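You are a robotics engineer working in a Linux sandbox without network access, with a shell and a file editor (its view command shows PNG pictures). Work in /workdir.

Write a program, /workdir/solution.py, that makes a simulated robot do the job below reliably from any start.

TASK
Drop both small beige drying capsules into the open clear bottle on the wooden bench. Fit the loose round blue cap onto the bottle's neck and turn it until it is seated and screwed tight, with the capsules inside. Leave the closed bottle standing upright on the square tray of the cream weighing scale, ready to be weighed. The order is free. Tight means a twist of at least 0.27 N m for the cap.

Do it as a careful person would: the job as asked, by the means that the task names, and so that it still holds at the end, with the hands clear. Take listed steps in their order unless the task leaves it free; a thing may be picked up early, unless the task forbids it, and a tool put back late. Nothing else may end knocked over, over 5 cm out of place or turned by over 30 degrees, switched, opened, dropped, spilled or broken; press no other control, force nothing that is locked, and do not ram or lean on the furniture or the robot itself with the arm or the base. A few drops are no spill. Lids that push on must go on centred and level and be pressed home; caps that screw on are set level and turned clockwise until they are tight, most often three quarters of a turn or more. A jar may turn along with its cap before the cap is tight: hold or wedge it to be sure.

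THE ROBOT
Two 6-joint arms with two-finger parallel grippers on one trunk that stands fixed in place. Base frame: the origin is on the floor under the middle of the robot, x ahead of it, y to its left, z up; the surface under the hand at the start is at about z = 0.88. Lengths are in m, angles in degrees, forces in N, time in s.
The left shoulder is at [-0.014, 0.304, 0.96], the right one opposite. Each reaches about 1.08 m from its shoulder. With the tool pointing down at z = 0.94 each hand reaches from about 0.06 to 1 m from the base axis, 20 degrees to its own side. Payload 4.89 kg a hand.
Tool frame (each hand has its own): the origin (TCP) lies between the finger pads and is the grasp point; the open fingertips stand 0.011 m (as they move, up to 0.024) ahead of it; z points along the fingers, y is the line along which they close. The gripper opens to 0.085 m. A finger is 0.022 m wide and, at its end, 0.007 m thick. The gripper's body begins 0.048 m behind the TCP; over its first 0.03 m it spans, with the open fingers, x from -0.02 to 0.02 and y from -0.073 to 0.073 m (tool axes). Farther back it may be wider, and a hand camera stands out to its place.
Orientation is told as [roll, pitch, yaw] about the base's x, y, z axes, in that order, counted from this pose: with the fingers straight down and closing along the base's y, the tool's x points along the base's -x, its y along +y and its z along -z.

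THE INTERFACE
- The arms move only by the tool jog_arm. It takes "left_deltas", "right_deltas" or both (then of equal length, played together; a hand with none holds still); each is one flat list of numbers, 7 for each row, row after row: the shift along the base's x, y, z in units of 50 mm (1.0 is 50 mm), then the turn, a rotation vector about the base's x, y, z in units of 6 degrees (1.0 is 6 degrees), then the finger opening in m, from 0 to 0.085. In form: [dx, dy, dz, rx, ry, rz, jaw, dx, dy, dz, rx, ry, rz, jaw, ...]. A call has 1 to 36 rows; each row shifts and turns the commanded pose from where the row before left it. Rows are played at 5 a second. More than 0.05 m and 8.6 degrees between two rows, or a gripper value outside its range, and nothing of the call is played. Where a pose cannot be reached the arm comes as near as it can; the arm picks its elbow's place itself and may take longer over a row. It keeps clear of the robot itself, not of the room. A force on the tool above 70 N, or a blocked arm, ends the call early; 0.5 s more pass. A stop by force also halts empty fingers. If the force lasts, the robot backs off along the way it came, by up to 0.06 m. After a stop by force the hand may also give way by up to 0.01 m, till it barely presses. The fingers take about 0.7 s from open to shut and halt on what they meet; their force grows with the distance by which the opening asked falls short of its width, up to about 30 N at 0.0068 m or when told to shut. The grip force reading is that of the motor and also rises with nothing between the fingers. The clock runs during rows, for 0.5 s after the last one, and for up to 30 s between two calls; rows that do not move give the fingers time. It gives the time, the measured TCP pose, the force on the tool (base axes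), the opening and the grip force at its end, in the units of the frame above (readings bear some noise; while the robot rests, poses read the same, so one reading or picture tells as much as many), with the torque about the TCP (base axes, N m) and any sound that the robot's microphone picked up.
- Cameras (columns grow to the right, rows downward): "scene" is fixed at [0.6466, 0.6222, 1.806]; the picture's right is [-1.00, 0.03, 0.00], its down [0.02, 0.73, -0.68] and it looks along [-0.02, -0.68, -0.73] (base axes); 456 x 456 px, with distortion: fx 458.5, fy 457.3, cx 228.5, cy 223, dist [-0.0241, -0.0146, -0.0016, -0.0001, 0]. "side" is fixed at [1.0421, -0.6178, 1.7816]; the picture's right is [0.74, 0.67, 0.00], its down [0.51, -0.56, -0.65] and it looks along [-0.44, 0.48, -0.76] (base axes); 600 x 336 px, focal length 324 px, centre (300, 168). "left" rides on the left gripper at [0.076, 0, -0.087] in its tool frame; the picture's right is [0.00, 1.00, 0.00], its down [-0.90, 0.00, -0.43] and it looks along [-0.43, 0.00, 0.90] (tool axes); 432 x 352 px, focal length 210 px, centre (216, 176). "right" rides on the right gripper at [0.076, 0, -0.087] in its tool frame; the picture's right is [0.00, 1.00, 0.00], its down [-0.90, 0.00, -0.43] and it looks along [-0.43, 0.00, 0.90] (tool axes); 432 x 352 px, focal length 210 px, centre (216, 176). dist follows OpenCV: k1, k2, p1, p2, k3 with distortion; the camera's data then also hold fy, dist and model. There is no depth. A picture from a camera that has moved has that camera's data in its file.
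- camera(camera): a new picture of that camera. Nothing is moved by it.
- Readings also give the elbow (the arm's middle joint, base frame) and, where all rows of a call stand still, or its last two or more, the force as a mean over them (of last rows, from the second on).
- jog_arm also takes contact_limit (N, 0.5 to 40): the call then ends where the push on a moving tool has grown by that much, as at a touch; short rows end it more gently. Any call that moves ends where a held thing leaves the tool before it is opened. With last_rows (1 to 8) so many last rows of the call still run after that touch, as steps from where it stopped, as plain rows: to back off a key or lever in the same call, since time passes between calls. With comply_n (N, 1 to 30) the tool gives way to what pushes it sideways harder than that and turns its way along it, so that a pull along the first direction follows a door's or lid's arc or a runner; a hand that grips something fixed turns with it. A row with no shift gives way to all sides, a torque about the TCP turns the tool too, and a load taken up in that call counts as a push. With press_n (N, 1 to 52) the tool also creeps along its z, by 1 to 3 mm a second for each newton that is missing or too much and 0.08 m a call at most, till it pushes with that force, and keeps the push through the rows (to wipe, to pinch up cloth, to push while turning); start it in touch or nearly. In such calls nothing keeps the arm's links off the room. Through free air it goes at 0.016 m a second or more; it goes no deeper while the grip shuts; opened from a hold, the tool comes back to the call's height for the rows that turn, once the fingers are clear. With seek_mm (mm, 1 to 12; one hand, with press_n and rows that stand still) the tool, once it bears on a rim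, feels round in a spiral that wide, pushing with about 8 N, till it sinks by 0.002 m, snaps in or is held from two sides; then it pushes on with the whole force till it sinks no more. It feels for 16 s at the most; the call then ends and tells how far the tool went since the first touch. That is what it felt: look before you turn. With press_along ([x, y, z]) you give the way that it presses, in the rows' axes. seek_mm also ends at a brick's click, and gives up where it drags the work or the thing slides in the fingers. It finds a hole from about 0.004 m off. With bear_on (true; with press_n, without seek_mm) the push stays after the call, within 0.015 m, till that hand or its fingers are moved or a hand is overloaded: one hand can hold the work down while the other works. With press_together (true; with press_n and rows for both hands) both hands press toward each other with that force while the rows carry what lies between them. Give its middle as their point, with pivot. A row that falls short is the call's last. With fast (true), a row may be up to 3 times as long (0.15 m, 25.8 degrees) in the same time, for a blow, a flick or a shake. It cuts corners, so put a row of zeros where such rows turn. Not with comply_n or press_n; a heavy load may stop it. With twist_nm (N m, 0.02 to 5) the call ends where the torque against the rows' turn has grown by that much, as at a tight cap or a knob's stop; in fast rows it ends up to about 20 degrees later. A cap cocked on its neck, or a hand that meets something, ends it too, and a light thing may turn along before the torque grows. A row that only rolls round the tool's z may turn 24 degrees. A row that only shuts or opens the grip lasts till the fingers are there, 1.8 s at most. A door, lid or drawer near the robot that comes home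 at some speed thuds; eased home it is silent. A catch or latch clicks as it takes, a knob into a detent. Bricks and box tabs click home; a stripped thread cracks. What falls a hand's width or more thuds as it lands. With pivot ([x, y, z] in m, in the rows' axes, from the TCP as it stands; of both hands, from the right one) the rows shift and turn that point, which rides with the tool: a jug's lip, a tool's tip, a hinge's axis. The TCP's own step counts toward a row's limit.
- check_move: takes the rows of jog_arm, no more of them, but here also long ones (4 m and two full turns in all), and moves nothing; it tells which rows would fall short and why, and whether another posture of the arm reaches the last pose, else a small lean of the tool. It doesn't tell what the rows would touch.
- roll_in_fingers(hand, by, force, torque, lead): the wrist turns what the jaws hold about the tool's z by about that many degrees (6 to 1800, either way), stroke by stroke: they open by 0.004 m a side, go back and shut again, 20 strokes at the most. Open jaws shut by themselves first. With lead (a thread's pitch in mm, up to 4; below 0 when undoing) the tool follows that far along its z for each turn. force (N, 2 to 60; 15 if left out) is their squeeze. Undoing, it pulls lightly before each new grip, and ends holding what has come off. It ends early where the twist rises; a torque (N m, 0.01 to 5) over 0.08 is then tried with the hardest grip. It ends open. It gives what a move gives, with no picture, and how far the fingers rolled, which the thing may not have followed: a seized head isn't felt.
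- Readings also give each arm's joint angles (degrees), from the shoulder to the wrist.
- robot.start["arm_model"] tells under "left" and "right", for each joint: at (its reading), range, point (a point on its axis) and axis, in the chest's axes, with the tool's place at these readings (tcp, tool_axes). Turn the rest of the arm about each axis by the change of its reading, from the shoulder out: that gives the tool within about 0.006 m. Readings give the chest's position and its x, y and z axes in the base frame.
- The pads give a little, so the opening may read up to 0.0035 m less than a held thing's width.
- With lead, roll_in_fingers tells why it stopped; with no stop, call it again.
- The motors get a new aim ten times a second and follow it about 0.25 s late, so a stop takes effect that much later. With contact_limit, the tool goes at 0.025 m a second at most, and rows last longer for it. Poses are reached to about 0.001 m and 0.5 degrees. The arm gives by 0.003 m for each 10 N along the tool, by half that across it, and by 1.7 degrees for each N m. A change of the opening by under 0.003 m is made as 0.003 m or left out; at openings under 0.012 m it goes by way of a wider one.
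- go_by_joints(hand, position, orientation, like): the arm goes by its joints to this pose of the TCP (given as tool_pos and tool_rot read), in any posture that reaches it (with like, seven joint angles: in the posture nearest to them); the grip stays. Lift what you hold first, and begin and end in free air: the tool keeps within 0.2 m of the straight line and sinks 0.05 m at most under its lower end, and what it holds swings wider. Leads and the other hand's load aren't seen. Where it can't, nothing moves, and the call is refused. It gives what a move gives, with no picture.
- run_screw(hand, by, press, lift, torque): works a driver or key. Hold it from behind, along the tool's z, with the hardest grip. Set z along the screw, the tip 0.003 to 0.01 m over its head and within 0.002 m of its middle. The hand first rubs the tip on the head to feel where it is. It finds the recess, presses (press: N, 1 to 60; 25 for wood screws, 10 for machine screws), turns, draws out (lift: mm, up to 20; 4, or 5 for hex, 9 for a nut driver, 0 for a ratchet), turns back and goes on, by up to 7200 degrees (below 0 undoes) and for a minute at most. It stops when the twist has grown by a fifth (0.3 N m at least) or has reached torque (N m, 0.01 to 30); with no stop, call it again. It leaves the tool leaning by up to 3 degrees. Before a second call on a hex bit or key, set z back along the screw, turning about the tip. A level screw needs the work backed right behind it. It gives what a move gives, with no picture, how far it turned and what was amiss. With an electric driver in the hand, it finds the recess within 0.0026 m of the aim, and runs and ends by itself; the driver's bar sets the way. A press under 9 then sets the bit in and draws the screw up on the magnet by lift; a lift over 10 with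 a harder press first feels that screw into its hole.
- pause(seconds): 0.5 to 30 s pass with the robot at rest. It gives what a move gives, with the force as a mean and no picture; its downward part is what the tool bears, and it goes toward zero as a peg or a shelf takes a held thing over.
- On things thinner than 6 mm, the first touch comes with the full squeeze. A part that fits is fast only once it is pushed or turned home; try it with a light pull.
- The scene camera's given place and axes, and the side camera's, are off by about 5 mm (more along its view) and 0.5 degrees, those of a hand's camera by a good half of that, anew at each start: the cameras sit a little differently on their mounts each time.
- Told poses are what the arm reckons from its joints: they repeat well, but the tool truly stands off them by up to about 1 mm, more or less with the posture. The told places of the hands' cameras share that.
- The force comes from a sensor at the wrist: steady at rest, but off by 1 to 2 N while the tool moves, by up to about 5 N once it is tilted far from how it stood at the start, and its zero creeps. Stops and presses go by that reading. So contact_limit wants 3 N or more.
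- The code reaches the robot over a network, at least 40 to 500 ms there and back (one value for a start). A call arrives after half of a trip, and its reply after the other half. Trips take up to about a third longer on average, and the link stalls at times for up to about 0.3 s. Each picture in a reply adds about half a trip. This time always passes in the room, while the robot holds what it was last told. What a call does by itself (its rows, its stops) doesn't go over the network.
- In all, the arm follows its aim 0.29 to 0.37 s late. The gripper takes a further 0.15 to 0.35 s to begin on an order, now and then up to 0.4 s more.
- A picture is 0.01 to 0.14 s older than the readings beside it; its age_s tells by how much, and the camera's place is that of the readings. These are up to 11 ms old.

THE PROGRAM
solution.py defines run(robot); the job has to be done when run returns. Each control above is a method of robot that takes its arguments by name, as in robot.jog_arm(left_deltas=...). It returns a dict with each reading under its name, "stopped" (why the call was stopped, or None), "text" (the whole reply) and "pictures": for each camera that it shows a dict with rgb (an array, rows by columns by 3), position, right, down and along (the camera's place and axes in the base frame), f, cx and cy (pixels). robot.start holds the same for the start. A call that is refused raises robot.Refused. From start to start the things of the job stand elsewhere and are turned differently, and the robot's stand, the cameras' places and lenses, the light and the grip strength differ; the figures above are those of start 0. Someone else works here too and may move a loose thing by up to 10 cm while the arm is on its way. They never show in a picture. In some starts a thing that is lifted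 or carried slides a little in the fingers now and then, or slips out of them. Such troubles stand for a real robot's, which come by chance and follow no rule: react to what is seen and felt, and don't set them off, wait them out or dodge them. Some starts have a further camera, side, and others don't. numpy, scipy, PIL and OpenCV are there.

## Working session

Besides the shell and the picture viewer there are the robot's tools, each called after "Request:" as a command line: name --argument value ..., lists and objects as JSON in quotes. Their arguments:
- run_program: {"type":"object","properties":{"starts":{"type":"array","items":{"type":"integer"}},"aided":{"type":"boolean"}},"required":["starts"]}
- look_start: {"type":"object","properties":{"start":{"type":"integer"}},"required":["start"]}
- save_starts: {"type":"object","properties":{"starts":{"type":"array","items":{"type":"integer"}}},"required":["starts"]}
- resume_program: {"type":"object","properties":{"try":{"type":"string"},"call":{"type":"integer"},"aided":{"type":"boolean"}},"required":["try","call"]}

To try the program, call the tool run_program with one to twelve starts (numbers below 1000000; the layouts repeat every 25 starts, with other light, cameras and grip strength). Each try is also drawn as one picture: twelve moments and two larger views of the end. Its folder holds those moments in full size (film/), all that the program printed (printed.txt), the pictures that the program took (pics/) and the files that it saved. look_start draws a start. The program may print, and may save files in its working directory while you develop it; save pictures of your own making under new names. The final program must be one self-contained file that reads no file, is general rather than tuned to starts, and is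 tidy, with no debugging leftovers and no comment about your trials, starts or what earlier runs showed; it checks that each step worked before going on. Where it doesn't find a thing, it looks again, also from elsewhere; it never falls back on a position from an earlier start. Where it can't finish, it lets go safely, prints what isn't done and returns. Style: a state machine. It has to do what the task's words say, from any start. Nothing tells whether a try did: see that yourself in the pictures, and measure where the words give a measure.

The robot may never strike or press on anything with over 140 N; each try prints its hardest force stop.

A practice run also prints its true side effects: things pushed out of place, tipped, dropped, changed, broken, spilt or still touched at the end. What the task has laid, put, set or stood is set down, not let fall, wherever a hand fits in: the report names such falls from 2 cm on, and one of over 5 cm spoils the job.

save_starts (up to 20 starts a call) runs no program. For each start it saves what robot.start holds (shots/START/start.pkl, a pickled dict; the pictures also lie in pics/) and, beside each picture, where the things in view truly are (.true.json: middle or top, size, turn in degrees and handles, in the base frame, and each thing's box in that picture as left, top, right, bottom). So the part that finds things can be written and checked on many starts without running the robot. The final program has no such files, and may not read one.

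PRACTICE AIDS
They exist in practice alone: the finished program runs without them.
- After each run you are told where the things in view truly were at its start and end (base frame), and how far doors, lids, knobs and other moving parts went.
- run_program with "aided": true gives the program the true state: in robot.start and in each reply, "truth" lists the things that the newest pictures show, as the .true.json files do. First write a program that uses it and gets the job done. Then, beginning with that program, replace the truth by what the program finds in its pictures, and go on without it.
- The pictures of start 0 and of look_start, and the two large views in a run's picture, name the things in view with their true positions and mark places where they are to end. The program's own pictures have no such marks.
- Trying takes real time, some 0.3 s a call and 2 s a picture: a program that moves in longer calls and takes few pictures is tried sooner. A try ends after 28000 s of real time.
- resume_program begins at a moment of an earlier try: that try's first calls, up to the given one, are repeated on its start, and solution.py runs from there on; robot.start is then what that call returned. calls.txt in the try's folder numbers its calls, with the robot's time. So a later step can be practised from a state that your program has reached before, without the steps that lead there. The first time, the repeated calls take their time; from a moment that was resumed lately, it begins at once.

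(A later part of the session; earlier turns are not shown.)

Request:
run_program --starts '[1000,1001,1002,1003,1004,1005,1006,1007,1008,1009,1010,1011]'

```text
start 1000: the program ran to its end; ended at 265 s after 131 calls; force stops 0; side effects: none; picture: runs/018_start1000/film.png
truly, at the start (base frame, m): desiccant capsule middle [0.354, -0.311, 0.895], turned -127.0 degrees; sample bottle middle [0.499, -0.111, 0.948], turned 69.0 degrees; desiccant capsule middle [0.411, -0.173, 0.895], turned -68.0 degrees; counting scale dish top [0.97, -0.17, 0.975], turned -90.0 degrees; cap middle [0.358, 0.19, 0.893], turned -90.0 degrees; ground spacer middle [0.528, 0.2, 0.886], turned -78.0 degrees; large nut middle [0.592, -0.096, 0.888], turned -96.0 degrees; sanding block middle [0.448, 0.31, 0.895], turned -10.0 degrees; hex bolt middle [0.58, -0.174, 0.887], turned -89.0 degrees; large nut middle [0.683, -0.05, 0.888], turned -96.0 degrees
truly, at the end (base frame, m): desiccant capsule middle [0.959, -0.161, 0.988], turned -33.0 degrees; sample bottle middle [0.973, -0.172, 1.042], turned 57.0 degrees; desiccant capsule middle [0.971, -0.179, 0.988], turned -32.0 degrees; counting scale dish top [0.97, -0.17, 0.974], turned -90.0 degrees; cap middle [0.973, -0.172, 1.103], turned -39.0 degrees; counting scale zero button middle [0.805, -0.195, 0.93], slid to -0.0 (shut 0.0, open 0.004); counting scale piece dial middle [0.798, -0.258, 0.922], turned to 0.0 degrees (shut 0.0, open 180.0); counting scale pan middle [0.97, -0.17, 0.978], slid to 0.0011 (shut -0.003, open 0.014); counting scale switch middle [0.87, -0.312, 0.922], turned to -0.0 degrees (shut 0.0, open 90.0); hex bolt middle [0.703, -0.174, 0.887], turned -83.0 degrees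; large nut middle [0.682, -0.096, 0.888], turned -97.0 degrees; large nut middle [0.729, -0.05, 0.888], turned -86.0 degrees; hex bolt middle [0.669, -0.306, 0.887], turned -96.0 degrees; large nut middle [0.683, -0.05, 0.888], turned -96.0 degrees; hex bolt middle [0.618, -0.307, 0.887], turned -91.0 degrees; thickness gauge lever middle [0.978, 0.072, 1.152], turned to -0.0 degrees (shut 0.0, open 70.0)
truly, parts that move: thickness gauge switch turns from 0 (shut) to 90 (open) degrees: 0 at the start, 0 to 0 on the way, 0 at the end; thickness gauge lever turns from 0 (shut) to 70 (open) degrees: -0 at the start, -0 to -0 on the way, -0 at the end; thickness gauge plunger slides from 0 (shut) to 58 (open) mm: -0 at the start, -0 to -0 on the way, -0 at the end; hand tapper crank turns from 0 (shut) to 2345 (open) degrees: 0 at the start, 0 to 0 on the way, 0 at the end; hand tapper spindle slides from 0 (shut) to 11 (open) mm: 0 at the start, 0 to 0 on the way, 0 at the end; dowel collar steel dowel slides from 0 (shut) to 13 (open) mm: 0 at the start, 0 to 0 on the way, 0 at the end; counting scale zero button slides from 0 (shut) to 4 (open) mm: -0 at the start, -0 to -0 on the way, -0 at the end; counting scale piece dial turns from 0 (shut) to 180 (open) degrees: 0 at the start, 0 to 0 on the way, 0 at the end
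The cap went round by 413 degrees and took 0.48 N m.
Done: the closed bottle stands on the tray with both capsules in it.

start 1001: the program ran to its end; ended at 270 s after 137 calls; force stops 0; side effects: none; picture: runs/018_start1001/film.png
truly, at the start (base frame, m): desiccant capsule middle [0.316, -0.34, 0.895], turned 78.0 degrees; sample bottle middle [0.657, 0.078, 0.948], turned 109.0 degrees; desiccant capsule middle [0.455, 0.049, 0.895], turned -70.0 degrees; counting scale dish top [0.97, -0.17, 0.975], turned -90.0 degrees; hex bolt middle [0.58, -0.174, 0.887], turned -89.0 degrees; large nut middle [0.592, -0.096, 0.888], turned -96.0 degrees; hex bolt middle [0.618, -0.307, 0.887], turned -91.0 degrees; cap middle [0.461, 0.19, 0.893], turned -90.0 degrees; large nut middle [0.682, -0.096, 0.888], turned -97.0 degrees; hex bolt middle [0.669, -0.306, 0.887], turned -96.0 degrees; hex bolt middle [0.703, -0.174, 0.887], turned -83.0 degrees; large nut middle [0.683, -0.05, 0.888], turned -96.0 degrees
truly, at the end (base frame, m): desiccant capsule middle [0.962, -0.151, 0.988], turned 85.0 degrees; sample bottle middle [0.964, -0.168, 1.042], turned 88.0 degrees; desiccant capsule middle [0.973, -0.179, 0.988], turned 173.0 degrees; counting scale dish top [0.97, -0.17, 0.974], turned -90.0 degrees; cap middle [0.964, -0.168, 1.103], turned -57.0 degrees; counting scale zero button middle [0.805, -0.195, 0.93], slid to -0.0 (shut 0.0, open 0.004); counting scale piece dial middle [0.798, -0.258, 0.922], turned to 0.0 degrees (shut 0.0, open 180.0); counting scale pan middle [0.97, -0.17, 0.978], slid to 0.0011 (shut -0.003, open 0.014); counting scale switch middle [0.87, -0.312, 0.922], turned to -0.0 degrees (shut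 0.0, open 90.0); hex bolt middle [0.703, -0.174, 0.887], turned -83.0 degrees; large nut middle [0.682, -0.096, 0.888], turned -97.0 degrees; large nut middle [0.729, -0.05, 0.888], turned -86.0 degrees; hex bolt middle [0.669, -0.306, 0.887], turned -96.0 degrees; large nut middle [0.683, -0.05, 0.888], turned -96.0 degrees; hex bolt middle [0.618, -0.307, 0.887], turned -91.0 degrees; hex bolt middle [0.58, -0.174, 0.887], turned -89.0 degrees
truly, parts that move: thickness gauge switch turns from 0 (shut) to 90 (open) degrees: 0 at the start, 0 to 0 on the way, 0 at the end; thickness gauge lever turns from 0 (shut) to 70 (open) degrees: -0 at the start, -0 to -0 on the way, -0 at the end; thickness gauge plunger slides from 0 (shut) to 58 (open) mm: -0 at the start, -0 to -0 on the way, -0 at the end; hand tapper crank turns from 0 (shut) to 2345 (open) degrees: 0 at the start, 0 to 0 on the way, 0 at the end; hand tapper spindle slides from 0 (shut) to 11 (open) mm: 0 at the start, 0 to 0 on the way, 0 at the end; counting scale zero button slides from 0 (shut) to 4 (open) mm: -0 at the start, -0 to -0 on the way, -0 at the end; counting scale piece dial turns from 0 (shut) to 180 (open) degrees: 0 at the start, 0 to 0 on the way, 0 at the end; counting scale switch turns from 0 (shut) to 90 (open) degrees: -0 at the start, -0 to -0 on the way, -0 at the end
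The cap went round by 410 degrees and took 0.49 N m.
Done: the closed bottle stands on the tray with both capsules in it.

start 1002: the program ran to its end; ended at 334 s after 140 calls; force stops 0; side effects: none; picture: runs/018_start1002/film.png
truly, at the start (base frame, m): desiccant capsule middle [0.37, -0.316, 0.895], turned -79.0 degrees; sample bottle middle [0.525, 0.034, 0.948], turned -90.0 degrees; desiccant capsule middle [0.457, 0.037, 0.895], turned -161.0 degrees; counting scale dish top [0.92, -0.17, 0.975], turned -90.0 degrees; cap middle [0.404, 0.19, 0.893], turned -90.0 degrees; ground spacer middle [0.574, 0.2, 0.886], turned -78.0 degrees; sanding block middle [0.494, 0.31, 0.895], turned -10.0 degrees; large nut middle [0.542, -0.097, 0.888], turned -96.0 degrees
truly, at the end (base frame, m): desiccant capsule middle [0.919, -0.173, 0.988], turned -45.0 degrees; sample bottle middle [0.907, -0.174, 1.042], turned -104.0 degrees; desiccant capsule middle [0.892, -0.162, 0.994], turned -121.0 degrees; counting scale dish top [0.92, -0.17, 0.974], turned -90.0 degrees; cap middle [0.907, -0.174, 1.103], turned -46.0 degrees; counting scale zero button middle [0.755, -0.195, 0.93], slid to -0.0 (shut 0.0, open 0.004); counting scale piece dial middle [0.748, -0.258, 0.922], turned to 0.0 degrees (shut 0.0, open 180.0); counting scale pan middle [0.92, -0.17, 0.978], slid to 0.001 (shut -0.003, open 0.014); counting scale switch middle [0.82, -0.312, 0.922], turned to -0.0 degrees (shut 0.0, open 90.0); hex bolt middle [0.653, -0.174, 0.887], turned -83.0 degrees; large nut middle [0.632, -0.096, 0.888], turned -97.0 degrees; hex bolt middle [0.619, -0.307, 0.887], turned -96.0 degrees; large nut middle [0.679, -0.051, 0.888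], turned -86.0 degrees; large nut middle [0.633, -0.05, 0.888], turned -96.0 degrees; hex bolt middle [0.568, -0.307, 0.887], turned -91.0 degrees; hex bolt middle [0.53, -0.174, 0.887], turned -89.0 degrees
truly, parts that move: thickness gauge switch turns from 0 (shut) to 90 (open) degrees: 0 at the start, 0 to 0 on the way, 0 at the end; thickness gauge lever turns from 0 (shut) to 70 (open) degrees: -0 at the start, -0 to -0 on the way, -0 at the end; hand tapper crank turns from 0 (shut) to 2345 (open) degrees: 0 at the start, 0 to 0 on the way, 0 at the end; thickness gauge plunger slides from 0 (shut) to 58 (open) mm: -0 at the start, -0 to -0 on the way, -0 at the end; hand tapper spindle slides from 0 (shut) to 11 (open) mm: 0 at the start, 0 to 0 on the way, 0 at the end; hand tapper carriage slides from 0 (shut) to 100 (open) mm: 0 at the start, 0 to 0 on the way, 0 at the end; hand tapper oiler button slides from 0 (shut) to 4 (open) mm: -0 at the start, -0 to -0 on the way, -0 at the end; dowel collar steel dowel slides from 0 (shut) to 13 (open) mm: 0 at the start, 0 to 0 on the way, 0 at the end
The cap went round by 412 degrees and took 0.46 N m.
Done: the closed bottle stands on the tray with both capsules in it.

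start 1003: the program ran to its end; ended at 280 s after 132 calls; force stops 0; side effects: none; picture: runs/018_start1003/film.png
truly, at the start (base frame, m): desiccant capsule middle [0.261, -0.155, 0.895], turned -52.0 degrees; sample bottle middle [0.537, 0.059, 0.948], turned -62.0 degrees; desiccant capsule middle [0.413, -0.122, 0.895], turned 115.0 degrees; counting scale dish top [0.92, -0.22, 0.975], turned -90.0 degrees; cap middle [0.376, 0.14, 0.893], turned -90.0 degrees
truly, at the end (base frame, m): desiccant capsule middle [0.916, -0.204, 0.988], turned -86.0 degrees; sample bottle middle [0.908, -0.215, 1.042], turned -94.0 degrees; desiccant capsule middle [0.892, -0.221, 0.988], turned -160.0 degrees; counting scale dish top [0.92, -0.22, 0.974], turned -90.0 degrees; cap middle [0.908, -0.215, 1.103], turned -54.0 degrees; counting scale piece dial middle [0.748, -0.308, 0.922], turned to 0.0 degrees (shut 0.0, open 180.0); counting scale pan middle [0.92, -0.22, 0.978], slid to 0.0011 (shut -0.003, open 0.014); counting scale switch middle [0.82, -0.362, 0.922], turned to -0.0 degrees (shut 0.0, open 90.0); hex bolt middle [0.653, -0.224, 0.887], turned -83.0 degrees; large nut middle [0.632, -0.146, 0.888], turned -97.0 degrees; large nut middle [0.679, -0.1, 0.888], turned -86.0 degrees; hex bolt middle [0.619, -0.356, 0.887], turned -96.0 degrees; large nut middle [0.633, -0.1, 0.888], turned -96.0 degrees; hex bolt middle [0.568, -0.357, 0.887], turned -91.0 degrees; hex bolt middle [0.53, -0.224, 0.887], turned -89.0 degrees; large nut middle [0.542, -0.146, 0.888], turned -96.0 degrees
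truly, parts that move: thickness gauge switch turns from 0 (shut) to 90 (open) degrees: 0 at the start, 0 to 0 on the way, 0 at the end; hand tapper crank turns from 0 (shut) to 2345 (open) degrees: 0 at the start, 0 to 0 on the way, 0 at the end; thickness gauge lever turns from 0 (shut) to 70 (open) degrees: -0 at the start, -0 to -0 on the way, -0 at the end; thickness gauge plunger slides from 0 (shut) to 58 (open) mm: -0 at the start, -0 to -0 on the way, -0 at the end; hand tapper spindle slides from 0 (shut) to 11 (open) mm: 0 at the start, 0 to 0 on the way, 0 at the end; hand tapper oiler button slides from 0 (shut) to 4 (open) mm: -0 at the start, -0 to -0 on the way, -0 at the end; hand tapper carriage slides from 0 (shut) to 100 (open) mm: 0 at the start, 0 to 0 on the way, 0 at the end; dowel collar steel dowel slides from 0 (shut) to 13 (open) mm: 0 at the start, 0 to 0 on the way, 0 at the end
The cap went round by 410 degrees and took 0.49 N m.
Done: the closed bottle stands on the tray with both capsules in it.

start 1004: the program ran to its end; ended at 331 s after 157 calls; force stops 0; side effects: none; picture: runs/018_start1004/film.png
truly, at the start (base frame, m): desiccant capsule middle [0.478, 0.121, 0.895], turned -115.0 degrees; sample bottle middle [0.734, 0.082, 0.948], turned 32.0 degrees; desiccant capsule middle [0.396, -0.126, 0.895], turned -171.0 degrees; counting scale dish top [0.92, -0.17, 0.975], turned -90.0 degrees; cap middle [0.546, 0.19, 0.893], turned -90.0 degrees
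truly, at the end (base frame, m): desiccant capsule middle [0.898, -0.181, 0.988], turned -160.0 degrees; sample bottle middle [0.915, -0.175, 1.042], turned 18.0 degrees; desiccant capsule middle [0.923, -0.177, 0.988], turned -152.0 degrees; counting scale dish top [0.92, -0.17, 0.974], turned -90.0 degrees; cap middle [0.915, -0.175, 1.103], turned -95.0 degrees; counting scale zero button middle [0.755, -0.195, 0.93], slid to -0.0 (shut 0.0, open 0.004); counting scale piece dial middle [0.748, -0.258, 0.922], turned to 0.0 degrees (shut 0.0, open 180.0); counting scale pan middle [0.92, -0.17, 0.978], slid to 0.0011 (shut -0.003, open 0.014); counting scale switch middle [0.82, -0.312, 0.922], turned to -0.0 degrees (shut 0.0, open 90.0); hex bolt middle [0.653, -0.174, 0.887], turned -83.0 degrees; large nut middle [0.632, -0.096, 0.888], turned -97.0 degrees; hex bolt middle [0.619, -0.306, 0.887], turned -96.0 degrees; large nut middle [0.679, -0.05, 0.888], turned -86.0 degrees; large nut middle [0.633, -0.05, 0.888], turned -96.0 degrees; hex bolt middle [0.568, -0.307, 0.887], turned -91.0 degrees; hex bolt middle [0.53, -0.174, 0.887], turned -89.0 degrees
truly, parts that move: thickness gauge switch turns from 0 (shut) to 90 (open) degrees: 0 at the start, 0 to 0 on the way, 0 at the end; thickness gauge lever turns from 0 (shut) to 70 (open) degrees: -0 at the start, -0 to -0 on the way, -0 at the end; hand tapper crank turns from 0 (shut) to 2345 (open) degrees: 0 at the start, 0 to 0 on the way, 0 at the end; thickness gauge plunger slides from 0 (shut) to 58 (open) mm: -0 at the start, -0 to -0 on the way, -0 at the end; hand tapper spindle slides from 0 (shut) to 11 (open) mm: 0 at the start, 0 to 0 on the way, 0 at the end; counting scale zero button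 slides from 0 (shut) to 4 (open) mm: -0 at the start, -0 to -0 on the way, -0 at the end; counting scale piece dial turns from 0 (shut) to 180 (open) degrees: 0 at the start, 0 to 0 on the way, 0 at the end; counting scale switch turns from 0 (shut) to 90 (open) degrees: -0 at the start, -0 to -0 on the way, -0 at the end
Could not set the cap on the neck: the cap slipped out of the fingers.
The cap went round by 411 degrees and took 0.50 N m.
Done: the closed bottle stands on the tray with both capsules in it.

start 1005: the program ran to its end; ended at 631 s after 283 calls; force stops 0; side effects: sample bottle tipped; sample bottle/cap is still touched; sample bottle was dropped, not set down; picture: runs/018_start1005/film.png
truly, at the start (base frame, m): desiccant capsule middle [0.455, -0.267, 0.895], turned 0.0 degrees; sample bottle middle [0.366, 0.167, 0.948], turned 77.0 degrees; desiccant capsule middle [0.494, 0.033, 0.895], turned 104.0 degrees; counting scale dish top [0.92, -0.12, 0.975], turned -90.0 degrees; cap middle [0.444, 0.24, 0.893], turned -90.0 degrees; hex bolt middle [0.53, -0.124, 0.887], turned -89.0 degrees; large nut middle [0.542, -0.047, 0.888], turned -96.0 degrees
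truly, at the end (base frame, m): desiccant capsule middle [0.197, 0.162, 0.829], turned 31.0 degrees; sample bottle middle [0.205, 0.163, 0.858], turned 104.0 degrees; desiccant capsule middle [0.188, 0.159, 0.807], turned 11.0 degrees; counting scale dish top [0.92, -0.12, 0.975], turned -90.0 degrees; square nut blank middle [0.55, 0.48, 0.885], turned -90.0 degrees; sanding block middle [0.534, 0.36, 0.895], turned -10.0 degrees; dowel collar steel dowel middle [0.6, 0.63, 0.917], slid to 0.0 (shut 0.0, open 0.013); battery pack middle [0.65, -0.49, 0.909], turned -90.0 degrees; square nut blank middle [0.61, 0.53, 0.885], turned -90.0 degrees; dowel collar middle [0.6, 0.63, 0.896], turned -90.0 degrees; hand file middle [0.532, -0.83, 0.891], turned -87.0 degrees; dry bearing middle [0.63, -0.67, 0.889], turned -90.0 degrees; battery pack middle [0.63, -0.38, 0.909], turned -90.0 degrees; brass pad middle [0.35, -0.85, 0.89], turned -90.0 degrees
truly, parts that move: thickness gauge switch turns from 0 (shut) to 90 (open) degrees: 0 at the start, 0 to 0 on the way, 0 at the end; thickness gauge lever turns from 0 (shut) to 70 (open) degrees: -0 at the start, -0 to -0 on the way, -0 at the end; thickness gauge plunger slides from 0 (shut) to 58 (open) mm: -0 at the start, -0 to -0 on the way, -0 at the end; hand tapper crank turns from 0 (shut) to 2345 (open) degrees: 0 at the start, 0 to 0 on the way, 0 at the end; dowel collar steel dowel slides from 0 (shut) to 13 (open) mm: 0 at the start, 0 to 0 on the way, 0 at the end; counting scale piece dial turns from 0 (shut) to 180 (open) degrees: 0 at the start, 0 to 0 on the way, 0 at the end; counting scale zero button slides from 0 (shut) to 4 (open) mm: -0 at the start, -0 to -0 on the way, -0 at the end; counting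 scale switch turns from 0 (shut) to 90 (open) degrees: -0 at the start, -0 to -0 on the way, -0 at the end
The cap went round by 412 degrees and took 0.50 N m.
Could not stand the bottle on the tray: the bottle slipped out of the fingers.
Could not look over the bench: no bottle is to be seen.
Could not look over the bench: no bottle is to be seen.
Could not look over the bench: no bottle is to be seen.
Could not look over the bench: no bottle is to be seen.
Could not look over the bench: no bottle is to be seen.
Could not look over the bench: no bottle is to be seen.
Not done: the bottle does not stand on the tray.

start 1006: the program ran to its end; ended at 291 s after 136 calls; force stops 0; side effects: none; picture: runs/018_start1006/film.png
truly, at the start (base frame, m): desiccant capsule middle [0.278, -0.373, 0.895], turned 77.0 degrees; sample bottle middle [0.37, 0.018, 0.948], turned 33.0 degrees; desiccant capsule middle [0.314, 0.14, 0.895], turned 105.0 degrees; counting scale dish top [0.87, -0.17, 0.975], turned -90.0 degrees; cap middle [0.43, 0.134, 0.893], turned -90.0 degrees; hex bolt middle [0.48, -0.174, 0.887], turned -89.0 degrees; large nut middle [0.492, -0.096, 0.888], turned -96.0 degrees
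truly, at the end (base frame, m): desiccant capsule middle [0.851, -0.159, 0.994], turned 90.0 degrees; sample bottle middle [0.86, -0.166, 1.042], turned -1.0 degrees; desiccant capsule middle [0.875, -0.164, 0.988], turned 159.0 degrees; counting scale dish top [0.87, -0.17, 0.974], turned -90.0 degrees; cap middle [0.86, -0.166, 1.103], turned -58.0 degrees; counting scale zero button middle [0.705, -0.195, 0.93], slid to -0.0 (shut 0.0, open 0.004); counting scale piece dial middle [0.698, -0.258, 0.922], turned to 0.0 degrees (shut 0.0, open 180.0); counting scale pan middle [0.87, -0.17, 0.978], slid to 0.0011 (shut -0.003, open 0.014); counting scale switch middle [0.77, -0.312, 0.922], turned to -0.0 degrees (shut 0.0, open 90.0); hex bolt middle [0.603, -0.174, 0.887], turned -83.0 degrees; large nut middle [0.582, -0.096, 0.888], turned -97.0 degrees; hex bolt middle [0.569, -0.306, 0.887], turned -96.0 degrees; large nut middle [0.629, -0.05, 0.888], turned -86.0 degrees; large nut middle [0.583, -0.05, 0.888], turned -96.0 degrees; hex bolt middle [0.518, -0.307, 0.887], turned -91.0 degrees; hex bolt middle [0.48, -0.174, 0.887], turned -89.0 degrees
truly, parts that move: thickness gauge switch turns from 0 (shut) to 90 (open) degrees: 0 at the start, 0 to 0 on the way, 0 at the end; thickness gauge lever turns from 0 (shut) to 70 (open) degrees: -0 at the start, -0 to -0 on the way, -0 at the end; hand tapper crank turns from 0 (shut) to 2345 (open) degrees: 0 at the start, 0 to 0 on the way, 0 at the end; thickness gauge plunger slides from 0 (shut) to 58 (open) mm: -0 at the start, -0 to -0 on the way, -0 at the end; hand tapper spindle slides from 0 (shut) to 11 (open) mm: 0 at the start, 0 to 0 on the way, 0 at the end; hand tapper carriage slides from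 0 (shut) to 100 (open) mm: 0 at the start, 0 to 0 on the way, 0 at the end; hand tapper oiler button slides from 0 (shut) to 4 (open) mm: -0 at the start, -0 to -0 on the way, -0 at the end; bush housing bronze bush slides from 0 (shut) to 17 (open) mm: 0 at the start, 0 to 0 on the way, 0 at the end
The cap went round by 411 degrees and took 0.46 N m.
Done: the closed bottle stands on the tray with both capsules in it.

start 1007: the program ran to its end; ended at 282 s after 128 calls; force stops 0; side effects: none; picture: runs/018_start1007/film.png
truly, at the start (base frame, m): desiccant capsule middle [0.314, 0.08, 0.895], turned -63.0 degrees; sample bottle middle [0.605, 0.005, 0.948], turned -77.0 degrees; desiccant capsule middle [0.444, -0.077, 0.895], turned 154.0 degrees; counting scale dish top [0.97, -0.17, 0.975], turned -90.0 degrees; cap middle [0.406, 0.19, 0.893], turned -90.0 degrees; ground spacer middle [0.576, 0.2, 0.886], turned -78.0 degrees; sanding block middle [0.496, 0.31, 0.895], turned -10.0 degrees; large nut middle [0.592, -0.097, 0.888], turned -96.0 degrees; hex bolt middle [0.58, -0.174, 0.887], turned -89.0 degrees; large nut middle [0.683, -0.05, 0.888], turned -96.0 degrees
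truly, at the end (base frame, m): desiccant capsule middle [0.973, -0.185, 0.988], turned -32.0 degrees; sample bottle middle [0.974, -0.171, 1.042], turned -95.0 degrees; desiccant capsule middle [0.974, -0.157, 0.988], turned 102.0 degrees; counting scale dish top [0.97, -0.17, 0.974], turned -90.0 degrees; cap middle [0.974, -0.171, 1.103], turned -48.0 degrees; counting scale piece dial middle [0.798, -0.258, 0.922], turned to 0.0 degrees (shut 0.0, open 180.0); counting scale pan middle [0.97, -0.17, 0.978], slid to 0.0011 (shut -0.003, open 0.014); counting scale switch middle [0.87, -0.312, 0.922], turned to -0.0 degrees (shut 0.0, open 90.0); hex bolt middle [0.703, -0.174, 0.887], turned -83.0 degrees; large nut middle [0.682, -0.096, 0.888], turned -97.0 degrees; large nut middle [0.729, -0.051, 0.888], turned -86.0 degrees; hex bolt middle [0.669, -0.307, 0.887], turned -96.0 degrees; large nut middle [0.683, -0.05, 0.888], turned -96.0 degrees; hex bolt middle [0.618, -0.307, 0.887], turned -91.0 degrees; thickness gauge lever middle [0.978, 0.072, 1.152], turned to -0.0 degrees (shut 0.0, open 70.0); hex bolt middle [0.58, -0.174, 0.887], turned -89.0 degrees
truly, parts that move: thickness gauge switch turns from 0 (shut) to 90 (open) degrees: 0 at the start, 0 to 0 on the way, 0 at the end; thickness gauge lever turns from 0 (shut) to 70 (open) degrees: -0 at the start, -0 to -0 on the way, -0 at the end; thickness gauge plunger slides from 0 (shut) to 58 (open) mm: -0 at the start, -0 to -0 on the way, -0 at the end; hand tapper crank turns from 0 (shut) to 2345 (open) degrees: 0 at the start, 0 to 0 on the way, 0 at the end; hand tapper spindle slides from 0 (shut) to 11 (open) mm: 0 at the start, 0 to 0 on the way, 0 at the end; dowel collar steel dowel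 slides from 0 (shut) to 13 (open) mm: 0 at the start, 0 to 0 on the way, 0 at the end; counting scale zero button slides from 0 (shut) to 4 (open) mm: -0 at the start, -0 to -0 on the way, -0 at the end; counting scale piece dial turns from 0 (shut) to 180 (open) degrees: 0 at the start, 0 to 0 on the way, 0 at the end
The cap went round by 412 degrees and took 0.48 N m.
Done: the closed bottle stands on the tray with both capsules in it.

start 1008: the program ran to its end; ended at 257 s after 129 calls; force stops 0; side effects: none; picture: runs/018_start1008/film.png
truly, at the start (base frame, m): desiccant capsule middle [0.329, -0.13, 0.895], turned 171.0 degrees; sample bottle middle [0.366, 0.06, 0.948], turned 143.0 degrees; desiccant capsule middle [0.266, 0.071, 0.895], turned 100.0 degrees; counting scale dish top [0.92, -0.17, 0.975], turned -90.0 degrees; ground spacer middle [0.507, 0.2, 0.886], turned -78.0 degrees; sanding block middle [0.427, 0.31, 0.895], turned -10.0 degrees; cap middle [0.337, 0.19, 0.893], turned -90.0 degrees; square nut blank middle [0.55, 0.43, 0.885], turned -90.0 degrees; hex bolt middle [0.53, -0.174, 0.887], turned -89.0 degrees; large nut middle [0.542, -0.097, 0.888], turned -96.0 degrees; thickness gauge switch middle [0.873, 0.13, 1.058], turned to 0.0 degrees (shut 0.0, open 90.0); hex bolt middle [0.568, -0.307, 0.887], turned -91.0 degrees; hand tapper crank middle [0.91, 0.346, 1.134], turned to 0.0 degrees (shut 0.0, open 2345.0); square nut blank middle [0.61, 0.48, 0.885], turned -90.0 degrees; hex bolt middle [0.619, -0.307, 0.887], turned -96.0 degrees; large nut middle [0.632, -0.096, 0.888], turned -97.0 degrees
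truly, at the end (base frame, m): desiccant capsule middle [0.924, -0.188, 0.994], turned -157.0 degrees; sample bottle middle [0.917, -0.169, 1.042], turned 115.0 degrees; desiccant capsule middle [0.918, -0.164, 0.994], turned 108.0 degrees; counting scale dish top [0.92, -0.17, 0.974], turned -90.0 degrees; cap middle [0.917, -0.169, 1.103], turned -52.0 degrees; counting scale zero button middle [0.755, -0.195, 0.93], slid to -0.0 (shut 0.0, open 0.004); counting scale piece dial middle [0.748, -0.258, 0.922], turned to 0.0 degrees (shut 0.0, open 180.0); counting scale pan middle [0.92, -0.17, 0.978], slid to 0.0011 (shut -0.003, open 0.014); counting scale switch middle [0.82, -0.312, 0.922], turned to -0.0 degrees (shut 0.0, open 90.0); hex bolt middle [0.653, -0.174, 0.887], turned -83.0 degrees; large nut middle [0.632, -0.096, 0.888], turned -97.0 degrees; hex bolt middle [0.619, -0.307, 0.887], turned -96.0 degrees; large nut middle [0.679, -0.051, 0.888], turned -86.0 degrees; large nut middle [0.633, -0.05, 0.888], turned -96.0 degrees; hex bolt middle [0.568, -0.307, 0.887], turned -91.0 degrees; hex bolt middle [0.53, -0.174, 0.887], turned -89.0 degrees
truly, parts that move: thickness gauge switch turns from 0 (shut) to 90 (open) degrees: 0 at the start, 0 to 0 on the way, 0 at the end; hand tapper crank turns from 0 (shut) to 2345 (open) degrees: 0 at the start, 0 to 0 on the way, 0 at the end; thickness gauge lever turns from 0 (shut) to 70 (open) degrees: -0 at the start, -0 to -0 on the way, -0 at the end; thickness gauge plunger slides from 0 (shut) to 58 (open) mm: -0 at the start, -0 to -0 on the way, -0 at the end; hand tapper spindle slides from 0 (shut) to 11 (open) mm: 0 at the start, 0 to 0 on the way, 0 at the end; hand tapper carriage slides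 from 0 (shut) to 100 (open) mm: 0 at the start, 0 to 0 on the way, 0 at the end; hand tapper oiler button slides from 0 (shut) to 4 (open) mm: -0 at the start, -0 to -0 on the way, -0 at the end; counting scale zero button slides from 0 (shut) to 4 (open) mm: -0 at the start, -0 to -0 on the way, -0 at the end
The cap went round by 411 degrees and took 0.46 N m.
Done: the closed bottle stands on the tray with both capsules in it.

start 1009: the program ran to its end; ended at 259 s after 127 calls; force stops 0; side effects: none; picture: runs/018_start1009/film.png
truly, at the start (base frame, m): desiccant capsule middle [0.26, -0.053, 0.895], turned 174.0 degrees; sample bottle middle [0.409, 0.089, 0.948], turned -104.0 degrees; desiccant capsule middle [0.493, 0.016, 0.895], turned -69.0 degrees; counting scale dish top [0.87, -0.12, 0.975], turned -90.0 degrees; hex bolt middle [0.48, -0.124, 0.887], turned -89.0 degrees; large nut middle [0.492, -0.047, 0.888], turned -96.0 degrees; large nut middle [0.582, -0.046, 0.888], turned -97.0 degrees; hex bolt middle [0.603, -0.124, 0.887], turned -83.0 degrees; hex bolt middle [0.518, -0.257, 0.887], turned -91.0 degrees; large nut middle [0.583, 0.0, 0.888], turned -96.0 degrees; cap middle [0.372, 0.24, 0.893], turned -90.0 degrees; hex bolt middle [0.569, -0.257, 0.887], turned -96.0 degrees; counting scale zero button middle [0.705, -0.145, 0.93], slid to -0.0 (shut 0.0, open 0.004); large nut middle [0.629, -0.001, 0.888], turned -86.0 degrees; counting scale piece dial middle [0.698, -0.208, 0.922], turned to 0.0 degrees (shut 0.0, open 180.0); ground spacer middle [0.542, 0.25, 0.886], turned -78.0 degrees
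truly, at the end (base frame, m): desiccant capsule middle [0.881, -0.129, 0.994], turned 89.0 degrees; sample bottle middle [0.87, -0.121, 1.042], turned -135.0 degrees; desiccant capsule middle [0.859, -0.121, 0.988], turned -43.0 degrees; counting scale dish top [0.87, -0.12, 0.974], turned -90.0 degrees; cap middle [0.87, -0.121, 1.103], turned -67.0 degrees; counting scale piece dial middle [0.698, -0.208, 0.922], turned to 0.0 degrees (shut 0.0, open 180.0); counting scale pan middle [0.87, -0.12, 0.978], slid to 0.0011 (shut -0.003, open 0.014); counting scale switch middle [0.77, -0.262, 0.922], turned to -0.0 degrees (shut 0.0, open 90.0); hex bolt middle [0.603, -0.124, 0.887], turned -83.0 degrees; hex bolt middle [0.569, -0.257, 0.887], turned -96.0 degrees; large nut middle [0.582, -0.046, 0.888], turned -97.0 degrees; large nut middle [0.629, -0.001, 0.888], turned -86.0 degrees; large nut middle [0.583, 0.0, 0.888], turned -96.0 degrees; hex bolt middle [0.518, -0.257, 0.887], turned -91.0 degrees; hex bolt middle [0.48, -0.124, 0.887], turned -89.0 degrees; battery pack middle [0.58, -0.38, 0.909], turned -90.0 degrees
truly, parts that move: counting scale zero button slides from 0 (shut) to 4 (open) mm: -0 at the start, -0 to -0 on the way, -0 at the end; counting scale piece dial turns from 0 (shut) to 180 (open) degrees: 0 at the start, 0 to 0 on the way, 0 at the end; thickness gauge switch turns from 0 (shut) to 90 (open) degrees: 0 at the start, 0 to 0 on the way, 0 at the end; thickness gauge lever turns from 0 (shut) to 70 (open) degrees: -0 at the start, -0 to -0 on the way, -0 at the end; thickness gauge plunger slides from 0 (shut) to 58 (open) mm: -0 at the start, -0 to -0 on the way, -0 at the end; hand tapper crank turns from 0 (shut) to 2345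 (open) degrees: 0 at the start, 0 to 0 on the way, 0 at the end; hand tapper spindle slides from 0 (shut) to 11 (open) mm: 0 at the start, 0 to 0 on the way, 0 at the end; dowel collar steel dowel slides from 0 (shut) to 13 (open) mm: 0 at the start, 0 to 0 on the way, 0 at the end
The cap went round by 411 degrees and took 0.49 N m.
Done: the closed bottle stands on the tray with both capsules in it.

start 1010: the program ran to its end; ended at 344 s after 137 calls; force stops 0; side effects: none; picture: runs/018_start1010/film.png
truly, at the start (base frame, m): desiccant capsule middle [0.442, 0.019, 0.895], turned 161.0 degrees; sample bottle middle [0.584, -0.065, 0.948], turned 144.0 degrees; desiccant capsule middle [0.525, -0.233, 0.895], turned 29.0 degrees; counting scale dish top [0.97, -0.22, 0.975], turned -90.0 degrees; cap middle [0.449, 0.14, 0.893], turned -90.0 degrees; sanding block middle [0.539, 0.26, 0.895], turned -10.0 degrees; hex bolt middle [0.58, -0.224, 0.887], turned -89.0 degrees
truly, at the end (base frame, m): desiccant capsule middle [0.957, -0.215, 0.994], turned 146.0 degrees; sample bottle middle [0.96, -0.22, 1.042], turned 134.0 degrees; desiccant capsule middle [0.972, -0.228, 0.994], turned -26.0 degrees; counting scale dish top [0.97, -0.22, 0.974], turned -90.0 degrees; cap middle [0.96, -0.22, 1.103], turned -42.0 degrees; counting scale zero button middle [0.805, -0.245, 0.93], slid to -0.0 (shut 0.0, open 0.004); counting scale piece dial middle [0.798, -0.308, 0.922], turned to 0.0 degrees (shut 0.0, open 180.0); counting scale pan middle [0.97, -0.22, 0.978], slid to 0.001 (shut -0.003, open 0.014); counting scale switch middle [0.87, -0.362, 0.922], turned to -0.0 degrees (shut 0.0, open 90.0); hex bolt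 middle [0.703, -0.224, 0.887], turned -83.0 degrees; large nut middle [0.682, -0.146, 0.888], turned -97.0 degrees; large nut middle [0.729, -0.101, 0.888], turned -86.0 degrees; hex bolt middle [0.669, -0.357, 0.887], turned -96.0 degrees; large nut middle [0.683, -0.1, 0.888], turned -96.0 degrees; hex bolt middle [0.618, -0.357, 0.887], turned -91.0 degrees; hex bolt middle [0.58, -0.224, 0.887], turned -89.0 degrees
truly, parts that move: thickness gauge switch turns from 0 (shut) to 90 (open) degrees: 0 at the start, 0 to 0 on the way, 0 at the end; hand tapper crank turns from 0 (shut) to 2345 (open) degrees: 0 at the start, 0 to 0 on the way, 0 at the end; thickness gauge lever turns from 0 (shut) to 70 (open) degrees: -0 at the start, -0 to -0 on the way, -0 at the end; thickness gauge plunger slides from 0 (shut) to 58 (open) mm: -0 at the start, -0 to -0 on the way, -0 at the end; hand tapper spindle slides from 0 (shut) to 11 (open) mm: 0 at the start, 0 to 0 on the way, 0 at the end; hand tapper oiler button slides from 0 (shut) to 4 (open) mm: -0 at the start, -0 to -0 on the way, -0 at the end; hand tapper carriage slides from 0 (shut) to 100 (open) mm: 0 at the start, 0 to 0 on the way, 0 at the end; dowel collar steel dowel slides from 0 (shut) to 13 (open) mm: 0 at the start, 0 to 0 on the way, 0 at the end
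The cap went round by 413 degrees and took 0.47 N m.
Done: the closed bottle stands on the tray with both capsules in it.

start 1011: the program ran to its end; ended at 280 s after 138 calls; force stops 0; side effects: none; picture: runs/018_start1011/film.png
truly, at the start (base frame, m): desiccant capsule middle [0.428, -0.293, 0.895], turned 152.0 degrees; sample bottle middle [0.33, 0.034, 0.948], turned 69.0 degrees; desiccant capsule middle [0.295, -0.179, 0.895], turned -45.0 degrees; counting scale dish top [0.92, -0.22, 0.975], turned -90.0 degrees; cap middle [0.323, 0.14, 0.893], turned -90.0 degrees; ground spacer middle [0.493, 0.15, 0.886], turned -78.0 degrees; sanding block middle [0.413, 0.26, 0.895], turned -10.0 degrees; large nut middle [0.542, -0.147, 0.888], turned -96.0 degrees; large nut middle [0.633, -0.1, 0.888], turned -96.0 degrees
truly, at the end (base frame, m): desiccant capsule middle [0.914, -0.207, 1.018], turned -170.0 degrees; sample bottle middle [0.916, -0.216, 1.042], turned 30.0 degrees; desiccant capsule middle [0.915, -0.214, 0.994], turned -85.0 degrees; counting scale dish top [0.92, -0.22, 0.974], turned -90.0 degrees; cap middle [0.916, -0.216, 1.103], turned -56.0 degrees; counting scale zero button middle [0.755, -0.245, 0.93], slid to -0.0 (shut 0.0, open 0.004); counting scale piece dial middle [0.748, -0.308, 0.922], turned to 0.0 degrees (shut 0.0, open 180.0); counting scale pan middle [0.92, -0.22, 0.978], slid to 0.0011 (shut -0.003, open 0.014); counting scale switch middle [0.82, -0.362, 0.922], turned to -0.0 degrees (shut 0.0, open 90.0); hex bolt middle [0.653, -0.224, 0.887], turned -83.0 degrees; large nut middle [0.632, -0.146, 0.888], turned -97.0 degrees; large nut middle [0.679, -0.101, 0.888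], turned -86.0 degrees; hex bolt middle [0.619, -0.357, 0.887], turned -96.0 degrees; large nut middle [0.633, -0.1, 0.888], turned -96.0 degrees; thickness gauge lever middle [0.928, 0.022, 1.152], turned to -0.0 degrees (shut 0.0, open 70.0); hex bolt middle [0.568, -0.357, 0.887], turned -91.0 degrees
truly, parts that move: thickness gauge switch turns from 0 (shut) to 90 (open) degrees: 0 at the start, 0 to 0 on the way, 0 at the end; hand tapper crank turns from 0 (shut) to 2345 (open) degrees: 0 at the start, 0 to 0 on the way, 0 at the end; thickness gauge lever turns from 0 (shut) to 70 (open) degrees: -0 at the start, -0 to -0 on the way, -0 at the end; thickness gauge plunger slides from 0 (shut) to 58 (open) mm: -0 at the start, -0 to -0 on the way, -0 at the end; hand tapper spindle slides from 0 (shut) to 11 (open) mm: 0 at the start, 0 to 0 on the way, 0 at the end; hand tapper oiler button slides from 0 (shut) to 4 (open) mm: -0 at the start, -0 to -0 on the way, -0 at the end; hand tapper carriage slides from 0 (shut) to 100 (open) mm: 0 at the start, 0 to 0 on the way, 0 at the end; dowel collar steel dowel slides from 0 (shut) to 13 (open) mm: 0 at the start, 0 to 0 on the way, 0 at the end
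The cap went round by 412 degrees and took 0.48 N m.
Done: the closed bottle stands on the tray with both capsules in it.
```

View /workdir/runs/018_start1005/film.png

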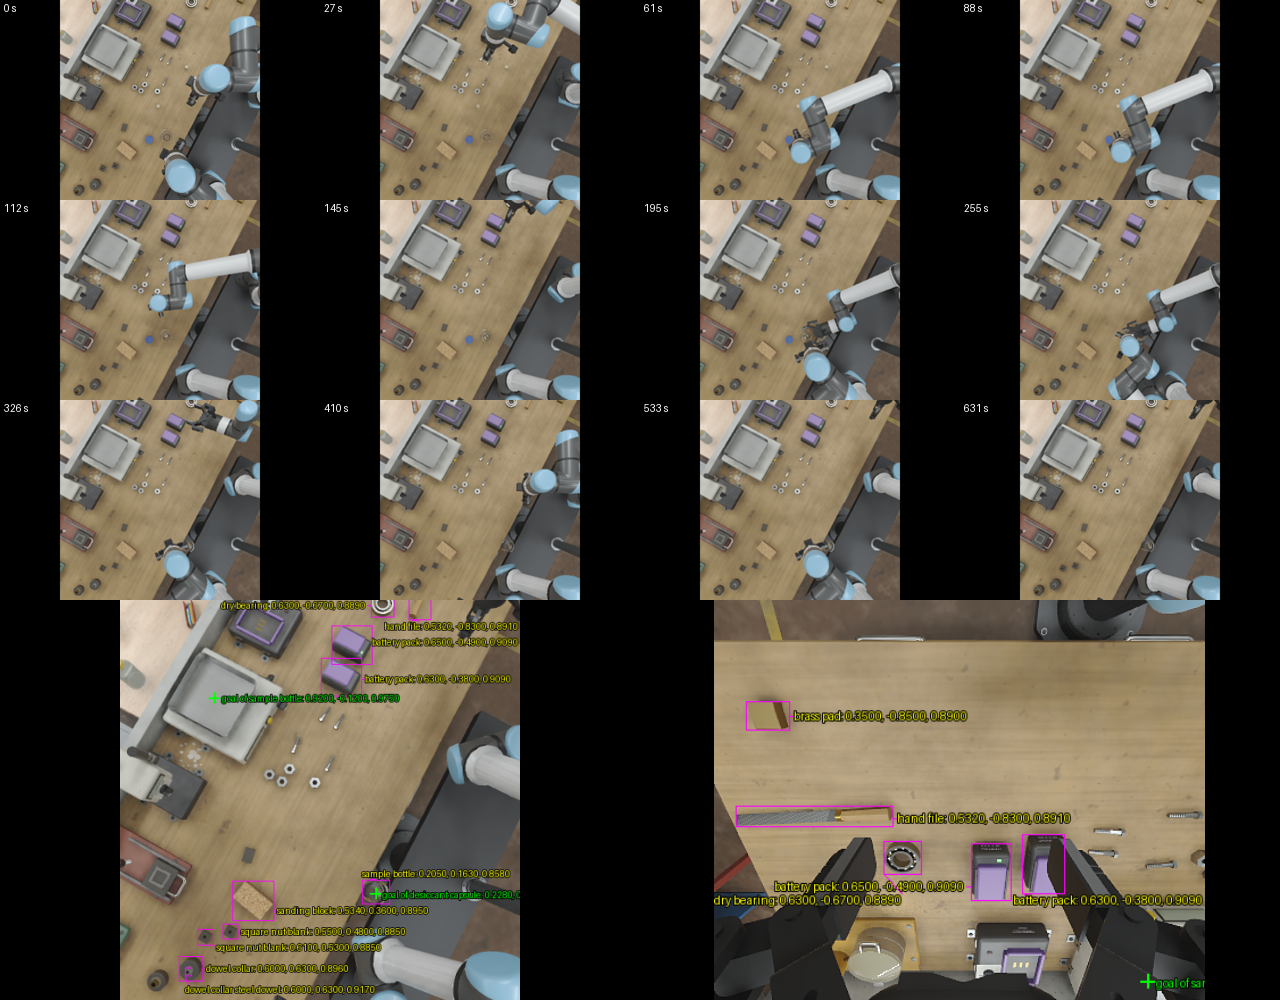

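```bash
cd /workdir; cmp solution.py exp/final_a.py && echo same; ls runs/018_start1005/pics | sed -n '24,50p' | tr '\n' ' '; echo; sed -n '116,140p' runs/018_start1005/calls.txt | tr '\n' ';'
```

```text
same
024_right.png 027_right.json 027_right.png 030_right.json 030_right.png 032_right.json 032_right.png 035_right.json 035_right.png 038_right.json 038_right.png 043_right.json 043_right.png 050_right.json 050_right.png 053_right.json 053_right.png 060_right.json 060_right.png 062_right.json 062_right.png 065_right.json 065_right.png 069_right.json 069_right.png 076_right.json 076_right.png 
116 285.6 s jog_arm;117 288.1 s jog_arm;118 291.5 s jog_arm;119 292.8 s jog_arm;120 294.1 s jog_arm;121 295.3 s jog_arm;122 296.6 s jog_arm;123 297.9 s jog_arm;124 299.2 s jog_arm;125 300.9 s jog_arm;126 302.8 s jog_arm;127 306.8 s jog_arm;128 309.8 s jog_arm;129 312.8 s pause;130 314.5 s jog_arm;131 316.8 s jog_arm;132 322.7 s jog_arm;133 326.2 s jog_arm;134 326.7 s camera;135 329.8 s jog_arm;136 330.3 s camera;137 333.4 s jog_arm;138 333.9 s camera;139 336.2 s jog_arm;140 336.7 s camera;
```

```bash
cd /workdir && cat > solution.py <<'E'
def run(robot):
    s = robot.start
    print(s["stopped"], s["right_tool_pos"], s["right_grip_width"], s["right_gripper_force"], s["right_contact_force"])
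    for k in range(3):
        r = robot.camera(camera="right")
        print([(t["name"][:6], t["centre"]) for t in r.get("truth", []) if t["name"] in ("cap", "sample bottle")])
        r = robot.pause(seconds=0.5)
        print(r["right_grip_width"], r["right_contact_force"])
E
```

```text
(no output)
```

Request:
resume_program --try "018_start1005" --call 128 --aided true

```text
start 1005: the program ran to its end; ended at 317 s after 6 calls; force stops 0; side effects: sample bottle tipped; sample bottle/cap is still touched; sample bottle was dropped, not set down; picture: runs/019_start1005/film.png
truly, at the start (base frame, m): desiccant capsule middle [0.455, -0.267, 0.895], turned 0.0 degrees; sample bottle middle [0.366, 0.167, 0.948], turned 77.0 degrees; desiccant capsule middle [0.494, 0.033, 0.895], turned 104.0 degrees; counting scale dish top [0.92, -0.12, 0.975], turned -90.0 degrees; cap middle [0.444, 0.24, 0.893], turned -90.0 degrees; hex bolt middle [0.53, -0.124, 0.887], turned -89.0 degrees; large nut middle [0.542, -0.047, 0.888], turned -96.0 degrees
truly, at the end (base frame, m): desiccant capsule middle [0.197, 0.161, 0.829], turned 32.0 degrees; sample bottle middle [0.205, 0.162, 0.858], turned 104.0 degrees; desiccant capsule middle [0.187, 0.159, 0.807], turned 10.0 degrees; counting scale dish top [0.92, -0.12, 0.975], turned -90.0 degrees; sanding block middle [0.534, 0.36, 0.895], turned -10.0 degrees; ground spacer middle [0.614, 0.25, 0.886], turned -78.0 degrees; large nut middle [0.542, -0.047, 0.888], turned -96.0 degrees; cap middle [0.182, 0.162, 0.802], turned -121.0 degrees; square nut blank middle [0.55, 0.48, 0.885], turned -90.0 degrees; fitting bench second drawer middle [0.426, 0.292, 0.751], slid to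 0.0 (shut 0.0, open 0.37); large nut middle [0.633, 0.0, 0.888], turned -96.0 degrees; dowel collar steel dowel middle [0.6, 0.63, 0.917], slid to 0.0 (shut 0.0, open 0.013); hex bolt middle [0.53, -0.124, 0.887], turned -89.0 degrees; large nut middle [0.632, -0.046, 0.888], turned -97.0 degrees; square nut blank middle [0.61, 0.53, 0.885], turned -90.0 degrees; dowel collar middle [0.6, 0.63, 0.896], turned -90.0 degrees
truly, parts that move: thickness gauge switch turns from 0 (shut) to 90 (open) degrees: 0 at the start, 0 to 0 on the way, 0 at the end; thickness gauge lever turns from 0 (shut) to 70 (open) degrees: -0 at the start, -0 to -0 on the way, -0 at the end; thickness gauge plunger slides from 0 (shut) to 58 (open) mm: -0 at the start, -0 to -0 on the way, -0 at the end; hand tapper crank turns from 0 (shut) to 2345 (open) degrees: 0 at the start, 0 to 0 on the way, 0 at the end; dowel collar steel dowel slides from 0 (shut) to 13 (open) mm: 0 at the start, 0 to 0 on the way, 0 at the end; counting scale piece dial turns from 0 (shut) to 180 (open) degrees: 0 at the start, 0 to 0 on the way, 0 at the end; counting scale zero button slides from 0 (shut) to 4 (open) mm: -0 at the start, -0 to -0 on the way, -0 at the end; counting scale switch turns from 0 (shut) to 90 (open) degrees: -0 at the start, -0 to -0 on the way, -0 at the end
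stopped in row 11 (right hand): the held thing left the tool; the commanded pose is now the measured one [0.3647, 0.1665, 1.1017] 0.0491 1.8 [4.7, 2.8, 1.4]
[('sample', [0.205, 0.162, 0.858]), ('cap', [0.182, 0.162, 0.802])]
0.0 [5.0, 3.2, 1.3]
[('sample', [0.205, 0.162, 0.858]), ('cap', [0.182, 0.162, 0.802])]
0.0 [5.1, 3.1, 0.8]
[('sample', [0.205, 0.162, 0.858]), ('cap', [0.182, 0.162, 0.802])]
0.0 [4.9, 2.8, 0.7]
```

```bash
cd /workdir && cp exp/final_a.py solution.py && ls runs | tail -1
```

```text
019_start1005
```

```bash
cd /workdir && cmp solution.py exp/final_a.py && wc -l solution.py
```

```text
1722 solution.py
```

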